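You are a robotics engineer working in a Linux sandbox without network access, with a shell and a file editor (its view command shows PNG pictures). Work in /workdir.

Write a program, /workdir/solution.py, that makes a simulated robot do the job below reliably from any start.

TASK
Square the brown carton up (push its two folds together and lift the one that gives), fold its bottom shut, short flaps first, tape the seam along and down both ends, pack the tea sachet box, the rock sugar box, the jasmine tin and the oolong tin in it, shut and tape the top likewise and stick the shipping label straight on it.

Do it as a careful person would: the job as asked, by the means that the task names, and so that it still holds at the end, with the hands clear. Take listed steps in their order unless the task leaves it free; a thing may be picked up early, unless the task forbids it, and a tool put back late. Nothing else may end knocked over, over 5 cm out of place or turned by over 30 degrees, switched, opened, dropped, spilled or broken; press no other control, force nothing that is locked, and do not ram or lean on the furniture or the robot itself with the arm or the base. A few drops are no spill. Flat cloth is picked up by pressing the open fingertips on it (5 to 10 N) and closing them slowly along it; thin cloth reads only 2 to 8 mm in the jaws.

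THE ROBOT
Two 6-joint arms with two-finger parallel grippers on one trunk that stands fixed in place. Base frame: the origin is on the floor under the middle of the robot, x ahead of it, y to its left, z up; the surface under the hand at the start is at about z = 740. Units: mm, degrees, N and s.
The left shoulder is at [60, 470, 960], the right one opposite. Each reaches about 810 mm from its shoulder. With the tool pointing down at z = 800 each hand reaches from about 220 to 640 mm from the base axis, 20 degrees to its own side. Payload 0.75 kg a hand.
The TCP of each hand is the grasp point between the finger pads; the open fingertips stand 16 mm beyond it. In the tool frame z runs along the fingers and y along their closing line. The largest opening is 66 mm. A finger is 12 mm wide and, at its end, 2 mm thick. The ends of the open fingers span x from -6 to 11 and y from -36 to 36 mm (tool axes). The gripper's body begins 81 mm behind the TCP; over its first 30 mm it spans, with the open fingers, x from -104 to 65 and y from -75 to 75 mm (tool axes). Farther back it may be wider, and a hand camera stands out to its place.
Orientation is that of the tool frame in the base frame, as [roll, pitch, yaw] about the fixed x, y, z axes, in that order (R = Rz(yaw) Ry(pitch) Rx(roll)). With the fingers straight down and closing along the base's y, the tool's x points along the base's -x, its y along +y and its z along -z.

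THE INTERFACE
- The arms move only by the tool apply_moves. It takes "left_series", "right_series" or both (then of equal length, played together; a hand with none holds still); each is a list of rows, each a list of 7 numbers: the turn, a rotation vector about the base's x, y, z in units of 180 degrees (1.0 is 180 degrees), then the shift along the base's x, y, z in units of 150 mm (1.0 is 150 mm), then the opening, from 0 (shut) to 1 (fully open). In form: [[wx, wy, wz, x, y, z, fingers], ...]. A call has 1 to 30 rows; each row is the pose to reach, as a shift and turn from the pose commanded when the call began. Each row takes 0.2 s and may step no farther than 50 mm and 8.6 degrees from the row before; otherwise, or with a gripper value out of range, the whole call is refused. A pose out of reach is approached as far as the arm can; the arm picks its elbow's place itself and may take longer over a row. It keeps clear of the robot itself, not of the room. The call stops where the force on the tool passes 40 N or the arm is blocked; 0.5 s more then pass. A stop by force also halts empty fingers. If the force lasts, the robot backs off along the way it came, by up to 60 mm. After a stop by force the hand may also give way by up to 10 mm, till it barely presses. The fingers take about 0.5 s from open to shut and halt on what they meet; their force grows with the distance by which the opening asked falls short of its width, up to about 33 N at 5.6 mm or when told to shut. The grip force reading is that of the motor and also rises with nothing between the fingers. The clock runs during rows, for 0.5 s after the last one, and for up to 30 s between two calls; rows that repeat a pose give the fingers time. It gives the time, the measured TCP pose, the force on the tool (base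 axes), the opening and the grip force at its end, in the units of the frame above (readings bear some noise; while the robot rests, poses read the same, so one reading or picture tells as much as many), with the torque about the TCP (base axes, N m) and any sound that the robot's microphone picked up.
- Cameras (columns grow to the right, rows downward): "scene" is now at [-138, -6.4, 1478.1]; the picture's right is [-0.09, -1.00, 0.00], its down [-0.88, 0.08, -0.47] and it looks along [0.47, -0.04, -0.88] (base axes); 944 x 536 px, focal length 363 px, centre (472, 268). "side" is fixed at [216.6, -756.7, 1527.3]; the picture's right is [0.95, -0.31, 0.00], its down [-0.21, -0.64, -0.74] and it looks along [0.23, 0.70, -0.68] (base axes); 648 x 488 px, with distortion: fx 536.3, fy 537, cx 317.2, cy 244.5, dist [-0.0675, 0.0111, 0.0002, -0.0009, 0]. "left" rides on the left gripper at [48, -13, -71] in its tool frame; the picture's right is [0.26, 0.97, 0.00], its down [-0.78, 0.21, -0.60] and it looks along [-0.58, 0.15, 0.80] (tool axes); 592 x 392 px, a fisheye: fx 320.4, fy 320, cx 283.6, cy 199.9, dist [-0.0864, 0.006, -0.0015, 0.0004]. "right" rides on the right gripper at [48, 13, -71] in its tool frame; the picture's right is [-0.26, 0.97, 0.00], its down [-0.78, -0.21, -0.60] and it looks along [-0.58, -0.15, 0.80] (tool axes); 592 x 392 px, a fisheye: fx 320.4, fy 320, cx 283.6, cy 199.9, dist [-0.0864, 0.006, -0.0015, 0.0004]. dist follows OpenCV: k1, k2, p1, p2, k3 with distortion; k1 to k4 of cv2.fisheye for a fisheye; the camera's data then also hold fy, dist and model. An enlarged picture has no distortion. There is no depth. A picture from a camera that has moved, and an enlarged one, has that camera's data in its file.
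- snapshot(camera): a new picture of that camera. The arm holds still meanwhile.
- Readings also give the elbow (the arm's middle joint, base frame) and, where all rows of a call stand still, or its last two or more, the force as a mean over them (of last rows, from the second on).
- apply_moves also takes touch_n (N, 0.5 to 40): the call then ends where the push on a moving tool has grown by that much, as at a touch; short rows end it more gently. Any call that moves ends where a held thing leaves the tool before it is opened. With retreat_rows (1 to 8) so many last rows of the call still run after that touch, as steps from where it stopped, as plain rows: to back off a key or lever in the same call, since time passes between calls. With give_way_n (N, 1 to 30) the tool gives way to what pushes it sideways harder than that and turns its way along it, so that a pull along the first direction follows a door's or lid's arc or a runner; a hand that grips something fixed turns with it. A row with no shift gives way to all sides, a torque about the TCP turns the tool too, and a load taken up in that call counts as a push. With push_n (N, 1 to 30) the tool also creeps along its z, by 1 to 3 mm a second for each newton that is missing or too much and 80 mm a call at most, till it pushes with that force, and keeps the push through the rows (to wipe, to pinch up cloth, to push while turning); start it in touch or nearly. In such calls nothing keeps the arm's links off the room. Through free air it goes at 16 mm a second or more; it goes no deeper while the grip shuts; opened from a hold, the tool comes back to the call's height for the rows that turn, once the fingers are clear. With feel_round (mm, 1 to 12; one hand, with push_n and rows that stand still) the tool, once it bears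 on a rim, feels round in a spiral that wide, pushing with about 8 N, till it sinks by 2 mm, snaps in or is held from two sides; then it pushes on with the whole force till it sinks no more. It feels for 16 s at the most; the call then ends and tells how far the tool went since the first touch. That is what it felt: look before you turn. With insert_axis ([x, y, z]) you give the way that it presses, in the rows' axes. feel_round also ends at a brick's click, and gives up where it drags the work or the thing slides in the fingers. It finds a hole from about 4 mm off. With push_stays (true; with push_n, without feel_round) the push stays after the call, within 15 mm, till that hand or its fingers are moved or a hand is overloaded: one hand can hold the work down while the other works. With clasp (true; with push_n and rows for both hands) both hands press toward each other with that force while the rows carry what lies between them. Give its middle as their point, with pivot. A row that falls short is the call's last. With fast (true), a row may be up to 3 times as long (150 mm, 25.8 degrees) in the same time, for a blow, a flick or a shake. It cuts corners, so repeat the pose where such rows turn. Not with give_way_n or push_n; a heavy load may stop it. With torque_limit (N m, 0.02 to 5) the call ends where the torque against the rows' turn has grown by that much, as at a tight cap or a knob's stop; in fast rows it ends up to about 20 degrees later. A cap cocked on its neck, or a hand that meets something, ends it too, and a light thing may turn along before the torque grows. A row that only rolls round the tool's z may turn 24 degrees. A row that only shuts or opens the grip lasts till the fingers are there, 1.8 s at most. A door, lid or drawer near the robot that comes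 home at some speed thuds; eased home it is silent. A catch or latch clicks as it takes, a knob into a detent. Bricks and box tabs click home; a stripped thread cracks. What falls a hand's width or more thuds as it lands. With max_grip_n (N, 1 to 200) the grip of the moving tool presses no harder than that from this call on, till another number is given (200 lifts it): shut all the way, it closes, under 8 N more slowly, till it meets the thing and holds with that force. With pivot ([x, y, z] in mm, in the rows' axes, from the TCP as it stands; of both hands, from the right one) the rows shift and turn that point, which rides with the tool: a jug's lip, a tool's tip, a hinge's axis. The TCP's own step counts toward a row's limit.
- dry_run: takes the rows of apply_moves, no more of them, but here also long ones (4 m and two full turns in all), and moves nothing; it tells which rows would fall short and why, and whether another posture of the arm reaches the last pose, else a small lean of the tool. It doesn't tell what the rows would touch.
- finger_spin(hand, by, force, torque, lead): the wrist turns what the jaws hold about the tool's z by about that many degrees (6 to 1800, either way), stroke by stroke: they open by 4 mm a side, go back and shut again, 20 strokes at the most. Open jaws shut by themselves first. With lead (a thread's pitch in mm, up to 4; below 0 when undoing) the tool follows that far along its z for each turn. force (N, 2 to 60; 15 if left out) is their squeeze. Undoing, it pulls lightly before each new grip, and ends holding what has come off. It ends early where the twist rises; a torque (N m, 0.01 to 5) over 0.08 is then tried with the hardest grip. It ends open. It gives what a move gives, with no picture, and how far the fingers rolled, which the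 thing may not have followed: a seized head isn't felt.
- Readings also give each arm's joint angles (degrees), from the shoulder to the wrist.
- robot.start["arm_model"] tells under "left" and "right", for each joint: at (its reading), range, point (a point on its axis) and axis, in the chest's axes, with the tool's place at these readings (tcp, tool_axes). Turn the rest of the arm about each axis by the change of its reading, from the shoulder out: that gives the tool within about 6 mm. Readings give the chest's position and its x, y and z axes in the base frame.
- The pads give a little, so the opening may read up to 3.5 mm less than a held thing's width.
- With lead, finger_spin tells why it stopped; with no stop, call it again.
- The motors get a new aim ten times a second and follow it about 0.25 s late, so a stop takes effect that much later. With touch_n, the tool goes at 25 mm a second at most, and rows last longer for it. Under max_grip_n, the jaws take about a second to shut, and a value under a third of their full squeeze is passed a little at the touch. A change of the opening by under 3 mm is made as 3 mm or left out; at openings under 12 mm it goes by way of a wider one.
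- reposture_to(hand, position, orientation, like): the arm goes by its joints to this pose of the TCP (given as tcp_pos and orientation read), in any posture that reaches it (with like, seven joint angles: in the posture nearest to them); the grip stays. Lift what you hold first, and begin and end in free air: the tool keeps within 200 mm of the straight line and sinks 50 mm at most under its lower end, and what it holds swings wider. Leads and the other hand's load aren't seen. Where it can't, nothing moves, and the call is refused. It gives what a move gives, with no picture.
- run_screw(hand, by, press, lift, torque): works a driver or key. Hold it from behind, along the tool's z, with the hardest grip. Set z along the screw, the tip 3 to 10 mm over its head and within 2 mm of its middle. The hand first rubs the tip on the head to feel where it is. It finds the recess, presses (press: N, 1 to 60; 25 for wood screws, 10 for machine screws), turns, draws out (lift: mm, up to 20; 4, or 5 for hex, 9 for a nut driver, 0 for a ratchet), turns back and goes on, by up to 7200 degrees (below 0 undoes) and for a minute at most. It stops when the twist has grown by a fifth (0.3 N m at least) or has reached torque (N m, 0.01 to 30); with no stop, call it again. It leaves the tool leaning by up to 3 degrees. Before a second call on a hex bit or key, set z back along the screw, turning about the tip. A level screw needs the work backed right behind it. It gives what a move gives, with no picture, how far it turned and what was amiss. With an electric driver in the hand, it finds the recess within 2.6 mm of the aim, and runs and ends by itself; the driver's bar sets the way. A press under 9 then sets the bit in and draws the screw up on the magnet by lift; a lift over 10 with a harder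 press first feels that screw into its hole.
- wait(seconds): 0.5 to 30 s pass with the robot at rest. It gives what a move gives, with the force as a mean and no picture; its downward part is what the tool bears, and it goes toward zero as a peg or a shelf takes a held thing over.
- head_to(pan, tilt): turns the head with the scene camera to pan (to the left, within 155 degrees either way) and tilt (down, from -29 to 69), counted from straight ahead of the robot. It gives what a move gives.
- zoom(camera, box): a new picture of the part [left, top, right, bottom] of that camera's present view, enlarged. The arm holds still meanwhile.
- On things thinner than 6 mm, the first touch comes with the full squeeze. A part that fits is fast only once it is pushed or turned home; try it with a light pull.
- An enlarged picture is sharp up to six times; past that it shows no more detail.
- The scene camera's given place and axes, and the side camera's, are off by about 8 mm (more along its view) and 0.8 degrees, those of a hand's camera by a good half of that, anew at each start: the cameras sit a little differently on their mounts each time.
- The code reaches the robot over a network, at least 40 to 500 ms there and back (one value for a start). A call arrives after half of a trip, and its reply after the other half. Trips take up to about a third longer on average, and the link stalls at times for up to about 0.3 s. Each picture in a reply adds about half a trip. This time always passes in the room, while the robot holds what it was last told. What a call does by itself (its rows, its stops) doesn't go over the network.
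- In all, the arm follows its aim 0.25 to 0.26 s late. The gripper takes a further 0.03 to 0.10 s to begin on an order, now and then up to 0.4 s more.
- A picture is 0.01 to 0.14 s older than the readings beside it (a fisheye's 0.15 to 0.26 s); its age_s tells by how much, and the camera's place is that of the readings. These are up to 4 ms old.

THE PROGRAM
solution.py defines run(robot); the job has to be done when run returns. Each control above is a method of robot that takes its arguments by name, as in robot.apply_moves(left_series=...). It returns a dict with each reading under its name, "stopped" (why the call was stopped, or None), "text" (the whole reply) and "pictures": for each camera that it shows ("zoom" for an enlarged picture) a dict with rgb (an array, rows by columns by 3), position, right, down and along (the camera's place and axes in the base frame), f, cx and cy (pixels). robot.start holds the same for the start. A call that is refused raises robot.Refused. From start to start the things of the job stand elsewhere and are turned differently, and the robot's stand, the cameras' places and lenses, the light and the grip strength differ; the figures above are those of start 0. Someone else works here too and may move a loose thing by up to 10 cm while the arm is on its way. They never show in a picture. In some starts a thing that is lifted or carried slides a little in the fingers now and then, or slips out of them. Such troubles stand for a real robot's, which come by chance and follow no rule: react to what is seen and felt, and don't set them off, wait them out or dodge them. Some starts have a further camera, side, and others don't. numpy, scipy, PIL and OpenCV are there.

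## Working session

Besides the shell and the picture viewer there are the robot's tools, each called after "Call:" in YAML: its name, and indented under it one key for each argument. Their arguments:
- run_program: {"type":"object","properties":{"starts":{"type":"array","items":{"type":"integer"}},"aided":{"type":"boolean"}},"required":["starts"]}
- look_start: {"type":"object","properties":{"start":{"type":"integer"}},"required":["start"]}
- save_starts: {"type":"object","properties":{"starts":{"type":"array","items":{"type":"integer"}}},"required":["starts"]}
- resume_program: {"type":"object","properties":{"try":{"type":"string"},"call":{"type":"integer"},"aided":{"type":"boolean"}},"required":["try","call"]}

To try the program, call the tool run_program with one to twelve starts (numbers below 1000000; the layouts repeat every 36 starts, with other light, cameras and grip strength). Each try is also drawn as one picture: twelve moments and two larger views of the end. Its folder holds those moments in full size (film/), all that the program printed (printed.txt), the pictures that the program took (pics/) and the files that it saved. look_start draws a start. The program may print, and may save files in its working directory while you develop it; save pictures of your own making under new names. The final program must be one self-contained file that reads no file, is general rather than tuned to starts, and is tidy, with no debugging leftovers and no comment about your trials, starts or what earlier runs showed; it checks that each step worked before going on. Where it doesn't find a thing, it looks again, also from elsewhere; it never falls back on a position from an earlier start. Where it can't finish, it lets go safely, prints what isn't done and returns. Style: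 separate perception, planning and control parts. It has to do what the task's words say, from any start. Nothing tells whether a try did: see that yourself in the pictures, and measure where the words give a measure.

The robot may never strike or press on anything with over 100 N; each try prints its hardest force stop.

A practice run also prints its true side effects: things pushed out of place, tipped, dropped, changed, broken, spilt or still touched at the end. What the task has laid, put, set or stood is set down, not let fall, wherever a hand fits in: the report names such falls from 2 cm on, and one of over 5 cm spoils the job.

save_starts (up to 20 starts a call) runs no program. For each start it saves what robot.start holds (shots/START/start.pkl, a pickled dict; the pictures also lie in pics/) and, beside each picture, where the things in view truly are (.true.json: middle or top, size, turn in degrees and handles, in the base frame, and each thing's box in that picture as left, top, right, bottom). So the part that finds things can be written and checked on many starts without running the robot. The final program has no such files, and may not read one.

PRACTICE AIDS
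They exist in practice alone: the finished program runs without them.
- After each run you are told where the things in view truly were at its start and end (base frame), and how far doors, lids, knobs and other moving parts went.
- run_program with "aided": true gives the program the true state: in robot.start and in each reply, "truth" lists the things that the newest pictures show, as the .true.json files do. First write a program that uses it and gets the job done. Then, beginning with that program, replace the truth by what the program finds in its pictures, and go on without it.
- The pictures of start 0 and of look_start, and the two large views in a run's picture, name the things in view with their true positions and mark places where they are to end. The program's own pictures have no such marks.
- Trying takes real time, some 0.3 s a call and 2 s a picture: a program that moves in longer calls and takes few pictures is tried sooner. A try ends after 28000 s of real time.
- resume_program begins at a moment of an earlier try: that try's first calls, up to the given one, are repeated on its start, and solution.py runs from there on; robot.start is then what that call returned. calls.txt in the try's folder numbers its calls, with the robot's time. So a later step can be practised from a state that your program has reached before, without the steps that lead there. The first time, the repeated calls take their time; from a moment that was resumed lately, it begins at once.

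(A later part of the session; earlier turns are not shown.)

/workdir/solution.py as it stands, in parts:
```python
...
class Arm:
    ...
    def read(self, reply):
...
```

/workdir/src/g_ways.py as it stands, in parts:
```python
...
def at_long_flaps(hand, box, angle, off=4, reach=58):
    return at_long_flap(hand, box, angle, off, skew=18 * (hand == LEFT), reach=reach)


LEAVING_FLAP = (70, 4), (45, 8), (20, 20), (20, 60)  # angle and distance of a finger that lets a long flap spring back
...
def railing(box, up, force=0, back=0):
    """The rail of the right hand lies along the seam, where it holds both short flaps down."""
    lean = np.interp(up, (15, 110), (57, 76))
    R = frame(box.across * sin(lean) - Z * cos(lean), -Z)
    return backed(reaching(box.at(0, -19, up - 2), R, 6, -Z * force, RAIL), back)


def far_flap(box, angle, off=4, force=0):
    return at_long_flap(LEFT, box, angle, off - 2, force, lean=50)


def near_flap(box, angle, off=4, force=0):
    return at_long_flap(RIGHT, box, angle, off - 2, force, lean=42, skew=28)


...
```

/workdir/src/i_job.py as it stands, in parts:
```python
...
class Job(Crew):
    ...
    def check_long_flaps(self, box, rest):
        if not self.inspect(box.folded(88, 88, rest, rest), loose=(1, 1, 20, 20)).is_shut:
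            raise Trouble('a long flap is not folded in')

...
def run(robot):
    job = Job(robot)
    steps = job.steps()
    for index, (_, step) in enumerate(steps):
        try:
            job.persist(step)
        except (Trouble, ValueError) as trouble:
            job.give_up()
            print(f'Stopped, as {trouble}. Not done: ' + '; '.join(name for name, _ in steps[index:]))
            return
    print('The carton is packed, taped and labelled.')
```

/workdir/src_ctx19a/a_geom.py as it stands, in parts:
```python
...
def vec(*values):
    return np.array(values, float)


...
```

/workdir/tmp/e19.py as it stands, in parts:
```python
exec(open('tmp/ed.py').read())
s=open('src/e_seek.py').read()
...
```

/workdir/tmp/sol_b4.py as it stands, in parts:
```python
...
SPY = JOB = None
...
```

```bash
cd /workdir && python3 - <<'E'
import ast,re,collections
s=open('solution.py').read()
t=ast.parse(s)
names=[]
for n in ast.walk(t):
    if isinstance(n,(ast.FunctionDef,ast.ClassDef)): names.append(n.name)
for n in t.body:
    if isinstance(n,ast.Assign):
        for x in n.targets:
            for y in ast.walk(x):
                if isinstance(y,ast.Name): names.append(y.id)
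    if isinstance(n,(ast.Import,ast.ImportFrom)):
        for a in n.names: names.append(a.asname or a.name)
cnt=collections.Counter(re.findall(r'[A-Za-z_]\w*',s))
print([n for n in set(names) if cnt[n]<2])
top=collections.Counter(n.name for n in t.body if isinstance(n,(ast.FunctionDef,ast.ClassDef)))
print([k for k,v in top.items() if v>1])
E
sed -n 1,40p solution.py; cat src/z_dev.py | sed -n 1,174p | grep -n "truth\|aided" | head -20
```

```text
['optimize', '__getitem__']
[]
"""Erects, packs, tapes and labels a carton with two arms.

The parts are: geometry and the arm's model, control, perception, planning, and the job's steps.
Lengths are in mm, angles in degrees and forces in N, all in the robot's base frame.
"""
import contextlib
import copy
import itertools
import math
from collections import namedtuple
from functools import partial

import cv2
import numpy as np
from scipy import ndimage, optimize
from scipy.spatial.transform import Rotation


# ======================================================================================
# Geometry and the arm's model
# ======================================================================================

X, Y, Z = np.eye(3)
LEFT, RIGHT = 'left', 'right'
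HANDS = (LEFT, RIGHT)
OUTWARD = {LEFT: 1, RIGHT: -1}
OTHER = {LEFT: RIGHT, RIGHT: LEFT}

TABLE = 740.0
PLATFORM_EDGE, PLATFORM_TOP = 165.0, 833.0

JOINT_LOW = np.array([-173, -102, 6, -173, -103, -173.0])
JOINT_HIGH = np.array([173, 68, 174, 173, 124, 173.0])
UPPER_ARM, FOREARM, HAND_LENGTH = np.array([60.0, 0, 300]), 300.0, 199.7
FULL_OPENING = 66.0
TIP = np.array([0, 0, 16.0])
TOE = np.array([-6, 0, 16.0])    # the fingertips' corner on their straight side
HEEL = np.array([6, 0, 16.0])    # and on their tapered side


8:    """wraps the robot: counts calls, keeps the truth"""
10:        s.r = robot; s.start = robot.start; s.Refused = robot.Refused; s.n = n; s.last = robot.start; s.truth = {}; s.fresh = set(); s.tf = (0, np.zeros(3)); s.note(robot.start)
12:        if 'truth' in r:
13:            s.fresh = {t['name'] for t in r['truth']}; s.truth.update({t['name']: t for t in r['truth']})
20:                if l.strip() and not 'joints allow' in l and not l.startswith(('heard: rip' * ('roll' not in VERB) or 'time_s', 'time_s', 'left_', 'right_', 'chest', 'head pan', 'stopped in', 'truth', 'stops so far')) and name in ('apply_moves', 'wait'): print('   !! [%d]' % s.n, l[:200]) if l != 'heard: rip' else print('~', end='')
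26:    return ' '.join(sorted(''.join(w[0] for w in n.split()[2:]).upper() + ':%.0f' % t['now'] for n, t in SPY.truth.items() if 'now' in t and n in SPY.fresh and 'carton' in n))
30:    t = SPY.truth.get(TRUE.get(name, name))
57:        return print('  [%d] %s at%s miss%s ff%.0f F%s w%.1f %s' % (SPY.n, tag[:4], iv(b._replace(skew=0).local(k.at(k.goal.point))), iv(A @ k.miss(k.goal.point)), np.linalg.norm(k.goal.force), iv(A @ k.force), k.opening, roller_truth()))
74:    k = JOB.motion[RIGHT]; t = SPY.truth.get('red tape gun')
82:    b = JOB.world[CARTON]; t = SPY.truth['brown carton']; w = [v['now'] for n, v in SPY.truth.items() if n.endswith(('left wall', 'right wall')) and n in SPY.fresh]
85:def roller_truth():
103:    r = _find_label(pictures, guess, loose); t = SPY.truth.get('shipping label'); b = JOB.world[CARTON]; savepic('label%d' % SPY.n, pictures[-1].view)
106:    P = [(vec(*(t[:2] if n == CARTON else t.p[:2])), vec(*SPY.truth[TRUE.get(n, n)]['centre'][:2])) for n, t in self.world.items() if TRUE.get(n, n) in SPY.truth and n != LEAFLET]
137:    _Pk(open('ck%d.pkl' % SPY.n, 'wb')).dump((JOB, index, SPY.truth, SPY.tf))
143:        JOB, index, truth, SPY.tf = _Up(open(fs[0], 'rb')).load(); truth.update(SPY.truth); SPY.truth = truth
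```

```bash
cd /workdir && grep -n "optimize" src/*.py; for f in src/[a-y]_*.py; do awk -v f=$f 'length>128 {print f":"NR": "$0}' $f; done; sed -n 335,362p solution.py
```

```text
src/a_geom.py:15:from scipy import ndimage, optimize
src/z_dev.py:80:    return Pose(c, turned_by(optimize.least_squares(res, np.zeros(3)).x) @ R0)
src/g_ways.py:57:     found = sorted(itertools.product(xs, ys, yaws), key=lambda v: np.linalg.norm((vec(*v) - (xs[0], ys[0], yaws[0])) * (1, 1, 3)))
src/g_ways.py:374:     return each_hand(at_long_flaps(box, 0, 40, reach=110), at_long_flaps(box, 0, 25), at_long_flaps(box, 45), at_long_flaps(box, 100))
src/g_ways.py:393:     return [Way(LEFT, [raised(far_flap(box, box.far, 45), 80), far_flap(box, box.far, 32), far_flap(box, 0), far_flap(box, 90)]),
src/g_ways.py:394:             Way(RIGHT, [railing(box, 120), railing(box, 15), railing(box, 3), railing(box, 50, back=35), railing(box, 80, back=110)]),
src/g_ways.py:395:             Way(RIGHT, [raised(near_flap(box, box.near, 50), 60), near_flap(box, box.near, 35), near_flap(box, 0), near_flap(box, 90)])]
src/i_job.py:252:         motion.go(RIGHT, *[on_arc(tube, hinge, angle, up=(142 - angle) * 0.15) for angle in (130, 115, 100, 85)], step=8, free=False)
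src/i_job.py:491:         motion.together(*[{LEFT: far_flap(box, *station), RIGHT: near_flap(box, *station)} for station in LEAVING_FLAP], step=10)
class Motion:
    """Moves the arms along straight ways, making up for their soft joints."""

    def __init__(self, robot):
        self.robot = robot
        self.arms = {hand: Arm(hand, robot.start) for hand in HANDS}
        self.sounds = []

    def __getitem__(self, hand):
        return self.arms[hand]

    def call(self, name, **arguments):
        try:
            reply = getattr(self.robot, name)(**arguments)
        except self.robot.Refused as refusal:
            raise Unreachable(f'the robot refused a call: {refusal}') from refusal
        for line in reply['text'].splitlines():
            if line.startswith('heard:'):
                self.sounds += line[len('heard:'):].replace(',', ' ').split()
        if 'left_tcp_pos' in reply:
            for arm in self.arms.values():
                arm.read(reply)
        return reply

    def rest(self, seconds):
        self.call('wait', seconds=seconds)

    def cut(self, ways, step, turn):
```

```bash
cd /workdir && export OMP_NUM_THREADS=1 && python3 - <<'E'
exec(open('tmp/ed.py').read())
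import re
def rep(f, a, b):
    s=open(f).read(); assert s.count(a)==1,(f,a,s.count(a)); open(f,'w').write(s.replace(a,b))
rep('src/a_geom.py', "from scipy import ndimage, optimize", "from scipy import ndimage")
s=open('src/z_dev.py').read(); open('src/z_dev.py','w').write("\nfrom scipy import optimize\n"+s)
rep('src/g_ways.py', "    found = sorted(itertools.product(xs, ys, yaws), key=lambda v: np.linalg.norm((vec(*v) - (xs[0], ys[0], yaws[0])) * (1, 1, 3)))",
    "    found = sorted(itertools.product(xs, ys, yaws),\n                   key=lambda v: np.linalg.norm((vec(*v) - (xs[0], ys[0], yaws[0])) * (1, 1, 3)))")
rep('src/g_ways.py', "at_long_flaps(box, 0, 25), at_long_flaps(box, 45), at_long_flaps(box, 100))", "at_long_flaps(box, 0, 25),\n                     at_long_flaps(box, 45), at_long_flaps(box, 100))")
rep('src/g_ways.py', "far_flap(box, box.far, 32), far_flap(box, 0), far_flap(box, 90)]),", "far_flap(box, box.far, 32),\n                       far_flap(box, 0), far_flap(box, 90)]),")
rep('src/g_ways.py', "railing(box, 3), railing(box, 50, back=35), railing(box, 80, back=110)]),", "railing(box, 3),\n                        railing(box, 50, back=35), railing(box, 80, back=110)]),")
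rep('src/g_ways.py', "near_flap(box, box.near, 35), near_flap(box, 0), near_flap(box, 90)])]", "near_flap(box, box.near, 35),\n                        near_flap(box, 0), near_flap(box, 90)])]")
rep('src/i_job.py', "for angle in (130, 115, 100, 85)], step=8, free=False)", "for angle in (130, 115, 100, 85)],\n                  step=8, free=False)")
rep('src/i_job.py', "for station in LEAVING_FLAP], step=10)\n        self.check_long_flaps(box, 47)", "for station in LEAVING_FLAP],\n                        step=10)\n        self.check_long_flaps(box, 47)")
rep('src/i_job.py', "        except (Trouble, ValueError) as trouble:\n", "        except Exception as trouble:  # whatever went wrong, the hands have to let go\n")
E
./bld.sh && python3 -c "import solution" && awk '{ if (length>m) m=length } END {print m}' solution.py && grep -n "#" solution.py | grep -v "=====" | cut -c1-170 | head -120; python3 - <<'E'
# undefined global names check
import ast,builtins,symtable
s=open('/workdir/solution.py').read()
top=symtable.symtable(s,'s','exec')
defined={x.get_name() for x in top.get_symbols() if x.is_assigned() or x.is_imported() or x.is_namespace()}
def walk(t):
    for x in t.get_symbols():
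        if x.is_global() and x.is_referenced() and x.get_name() not in defined and not hasattr(builtins,x.get_name()): print('undefined',t.get_name(),x.get_name())
    for c in t.get_children(): walk(c)
walk(top)
E
```

```text
128
20:# Geometry and the arm's model
37:TOE = np.array([-6, 0, 16.0])    # the fingertips' corner on their straight side
38:HEEL = np.array([6, 0, 16.0])    # and on their tapered side
206:# Control
209:FRICTION_LAG = np.array([0.18, 0.22, 0.13, 0.18, 0.25, 0.23])  # degrees that an unloaded joint trails by
210:STIFFNESS = np.array([2.7, 2.6, 3.0, 1.27, 1.3, 0.6])         # N m per degree
211:JOINT_ROWS = np.array([0.3, 0.3, 0.25, 0.12, 0.17, 0.15])      # rows that a free move takes for each degree
212:STRAIGHT_WRIST = 14                                            # with less bend, a pose hardly fixes the posture
215:# A tool pose, the opening in mm, and a force for the tool to exert at a point given in its own axes.
485:# Perception: pictures and the cameras' calibration
533:# A picture as it came, the hand that carried its camera (None for the head), and that arm's joint readings.
640:# Perception: the shapes of the things
649:# The tape gun lies on its side, with x toward its nose and z up.
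656:# The feeder's x is the way that its label points, away from the end that stands out.
662:ON_FLAPS, UPRIGHT = TABLE + 177, TABLE + 104  # the height of the long flaps' creases
664:FLAT = 1.0  # how far the flat carton is opened
784:# Perception: fitting shapes to pictures
787:# The least and the greatest hue, saturation and brightness, where the table is white.
795:Fit = namedtuple('Fit', 'values share length')  # the share of the outline in view that was found, and its length
825:        self.layers['tape'] = np.log(rgb + 0.02) @ vec(1.5, -1, 0)  # tape is redder or brighter than card
938:# Perception: finding the things
941:FREE = 60, 60, 40  # the spread of a position and a heading that are hardly known
1015:    if start and not sound(found, 250):  # a hand may hide it from one of the cameras
1083:    found = max(fits, key=lambda each: merit(each) / (1 + (each.values[5] / 18) ** 2))  # it seldom twists the jaws apart
1213:# Planning: free ways through the room
1216:# Balls (x, y, z, radius) that cover a finger, reckoned from its pad, and the rest of the left hand.
1323:# Goals that one hand is to follow, the balls of its load, the side to which its wrist must bend (0 for either),
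1324:# whether it needs a wide berth of the robot's stand, and what is in its way, if that differs from the other ways.
1369:# Planning: the hands' goals for each handling
1434:# ---- The goods
1530:# Where each of the goods is set in (along, across), the side of the hand's camera, the hand's lean,
1531:# and how far along it is then shoved, as the hand only fits into the middle of the carton.
1553:# ---- The lying carton
1555:SQUARING_SLIDE = 62  # how far the carton slides to the left as it is opened
1666:# ---- The standing carton
1711:# The stations of the fingers that fold the short flaps: from outside, and as deep as the goods or the walls allow.
1735:LEAVING_FLAP = (70, 4), (45, 8), (20, 20), (20, 60)  # angle and distance of a finger that lets a long flap spring back
1831:# ---- The tape gun
1833:GUN_GRASP = Pose(vec(-54, -17.8, -4), frame(-Z, X))  # the tool in the gun's axes
1897:# The stations of the tape's run, as rolling takes them.
1899:SLANTS = 150, 142, 134, 125  # at the first end; the flatter the gun lies, the less it twists in the grip
1964:# ---- The label
1966:LABEL_ACROSS = -36  # the label's place beside the seam
1967:LAYING = (-21, 75), (-21, 56), (-27, 42), (-33, 28), (-38, 14), (-40, 6)  # the fingertips, along and up
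2025:# The job: finding things and getting to them
2043:        self.loads = {}  # for each hand that is at work, the balls of what it carries
2197:# The job: its steps
2200:# Where the carton may stand for each part of the work: values of x, of y and of its heading, the best ones first.
2207:SETTING = 3  # seconds for which a crease is held bent, so that it springs back less
2215:        self.held = {}  # for each hand that carries something, its name and how it lies in the tool
2217:        self.roller = None  # gives the right hand's goal for a station of the tape's run
2218:        self.crowding = 0  # how far the goods may lie in the way, where the table is small
2272:    # ---- The goods
2358:    # ---- Erecting the carton
2475:    # ---- Moving the carton
2571:    # ---- The flaps
2689:    # ---- The tape
2872:    # ---- The label
2947:        except Exception as trouble:  # whatever went wrong, the hands have to let go
```

```bash
cd /workdir && for d in $(ls -d runs/* | tail -75); do echo "$d $(stat -c '%y %w' $d | cut -c9-19,44-55) $(wc -l < $d/calls.txt)"; done | column -c 200; head -c 600 runs/112_start135/log.txt; tail -n 5 runs/112_start135/log.txt | cut -c1-200; tail -n 2 runs/112_start135/calls.txt
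```

```text
  [82] see carton (376,35,1,1) 0.79/3780 n3 err(-1,-0) y-0.2 
== 0 look the table over done, ck 82, t 0 cpu 32
== 1 clear the goods out of the way done, ck 107, t 0 cpu 5
  [111] see carton (376,35,1,1) 0.81/1975 n1 err(-1,0) y-0.3 
  [111] place (375,0,0) wish 0/1 rate 0.47 footing 77 cpu 8
  [123] see carton (375,36,1,1) 0.74/2910 n3 err(0,-0) y-0.0 
  [152] push h5.8 OK
  [166] see carton (384,94,0,90) 0.83/1915 n1 err(-2,3) y-0.3 BBF:0 BW:91 LB
== 2 square the carton up done, ck 166, t 0 cpu 12
  [167] see carton (384,93,0,91) 0.84/1955 n1 err(-2,4) y-0.3 BBF:0 BW:91 LB
  [170] see jasmine  [912] label (16,-34,46) y-0.3 t39 0.96/365 | true (17,-37,46) y-0.0 t41
  [947] see carton (347,26,145,90,90,99,92,-1,844) 0.78/1970 n1 err(4,-1) y-0.5 
  [948] label (9,-36,0) y-0.2 t0 1.00/380 | true (11,-37,-1) y-0.5 t0
== 11 stick the label on done, ck 948, t 0 cpu 10
== 12 take the hands away done, ck 948, t 0 cpu 0
947 2317.3 s zoom
948 2317.8 s zoombash: column: command not found
```

```bash
cd /workdir && for d in $(ls -d runs/* | tail -80); do echo "${d#runs/} $(stat -c '%y' $d | cut -c9-19) $(stat -c '%z' $d/calls.txt | cut -c9-19) $(wc -l < $d/calls.txt)"; done | paste - -
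```

```text
089_start27 25 16:46:13 25 16:46:13 471	090_start11 25 17:14:41 25 17:14:41 483
090_start18 25 17:11:58 25 17:11:58 432	091_start11 25 17:39:33 25 17:39:33 506
092_start11 25 17:46:51 25 17:46:51 564	093_start11 25 17:54:40 25 17:54:40 564
094_start11 25 18:02:46 25 18:02:46 586	095_start11 25 18:14:23 25 18:14:23 665
096_start11 25 18:44:51 25 18:44:51 1021	097_start11 25 19:21:00 25 19:21:00 1075
098_start0 25 20:42:29 25 20:42:29 884	098_start15 25 20:34:29 25 20:34:29 788
098_start2 25 20:28:37 25 20:28:37 758	098_start21 25 20:06:23 25 20:06:22 322
098_start26 25 20:18:07 25 20:18:05 480	098_start29 25 20:34:18 25 20:34:18 745
098_start3 25 20:07:23 25 20:07:22 376	098_start30 25 20:39:17 25 20:39:17 798
098_start31 25 20:08:36 25 20:08:36 437	098_start34 25 20:29:56 25 20:29:56 650
098_start4 25 20:04:51 25 20:04:49 323	098_start6 25 20:53:55 25 20:53:55 1038
099_start0 25 22:12:40 25 22:12:39 728	099_start1 25 21:44:04 25 21:44:03 397
099_start13 25 22:43:50 25 22:43:50 1187	099_start18 25 22:32:04 25 22:32:03 1033
099_start2 25 22:35:27 25 22:35:27 1125	099_start21 25 22:29:56 25 22:29:56 1023
099_start26 25 22:55:00 25 22:55:00 1248	099_start3 25 21:39:31 25 21:39:31 343
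099_start30 25 22:47:29 25 22:47:29 1176	099_start31 25 22:28:20 25 22:28:20 961
099_start34 25 22:00:50 25 22:00:50 718	099_start4 25 22:13:57 25 22:13:57 766
100_start1 25 23:53:51 25 23:53:51 502	100_start14 26 00:41:05 26 00:41:04 1247
100_start18 26 00:04:21 26 00:04:21 692	100_start20 26 00:27:49 26 00:27:48 1292
100_start22 26 00:29:48 26 00:29:48 1052	100_start23 26 00:29:18 26 00:29:18 1090
100_start26 26 00:26:54 26 00:26:53 957	100_start3 25 23:39:07 25 23:39:07 240
100_start30 26 00:35:22 26 00:35:22 1044	100_start34 25 23:46:11 25 23:46:10 367
100_start35 26 00:31:47 26 00:31:47 1022	100_start4 26 00:04:11 26 00:04:11 682
101_start5 26 01:08:58 26 01:08:58 6	102_start7 26 01:10:03 26 01:10:03 6
103_start10 26 02:00:05 26 02:00:03 766	103_start12 26 02:14:11 26 02:14:10 974
103_start16 26 02:17:03 26 02:17:03 1042	103_start17 26 02:40:06 26 02:40:06 1334
103_start22 26 02:22:46 26 02:22:46 1104	103_start34 26 02:17:59 26 02:17:59 1021
103_start35 26 02:02:21 26 02:02:21 683	103_start4 26 02:14:35 26 02:14:34 1019
103_start5 26 02:08:25 26 02:08:25 814	103_start7 26 01:48:47 26 01:48:45 508
103_start8 26 01:54:28 26 01:54:27 505	103_start9 26 01:30:50 26 01:30:48 300
104_start9 26 03:02:02 26 03:02:02 277	105_start9 26 03:05:27 26 03:05:27 257
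106_start9 26 03:15:27 26 03:15:27 385	107_start9 26 03:23:08 26 03:23:08 281
108_start9 26 03:29:56 26 03:29:55 334	109_start9 26 03:34:22 26 03:34:22 281
110_start9 26 03:38:27 26 03:38:27 275	111_start9 26 03:43:11 26 03:43:11 275
112_start110 26 04:34:07 26 04:34:07 748	112_start115 26 04:25:32 26 04:25:32 525
112_start116 26 04:53:42 26 04:53:40 1005	112_start122 26 04:58:29 26 04:58:29 1146
112_start127 26 05:01:20 26 05:01:19 1137	112_start130 26 04:59:37 26 04:59:36 1175
112_start132 26 05:14:49 26 05:14:49 1348	112_start133 26 04:00:16 26 04:00:16 201
112_start135 26 04:49:20 26 04:49:19 948	112_start136 26 04:52:34 26 04:52:34 997
112_start140 26 04:54:44 26 04:54:43 995	112_start141 26 04:56:08 26 04:56:07 1079
```

```bash
cd /workdir && rm -rf src_ctx20a && cp -r src src_ctx20a && cp solution.py solution_ctx20a.py && grep -c "SPY" solution.py; tail -n 14 solution.py
```

```text
0
            self.motion.go(LEFT, dabbing(box, *spot, 2), dabbing(box, *spot, 0, 6), step=6, free=False)


def run(robot):
    job = Job(robot)
    steps = job.steps()
    for index, (_, step) in enumerate(steps):
        try:
            job.persist(step)
        except Exception as trouble:  # whatever went wrong, the hands have to let go
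            job.give_up()
            print(f'Stopped, as {trouble}. Not done: ' + '; '.join(name for name, _ in steps[index:]))
            return
    print('The carton is packed, taped and labelled.')
```

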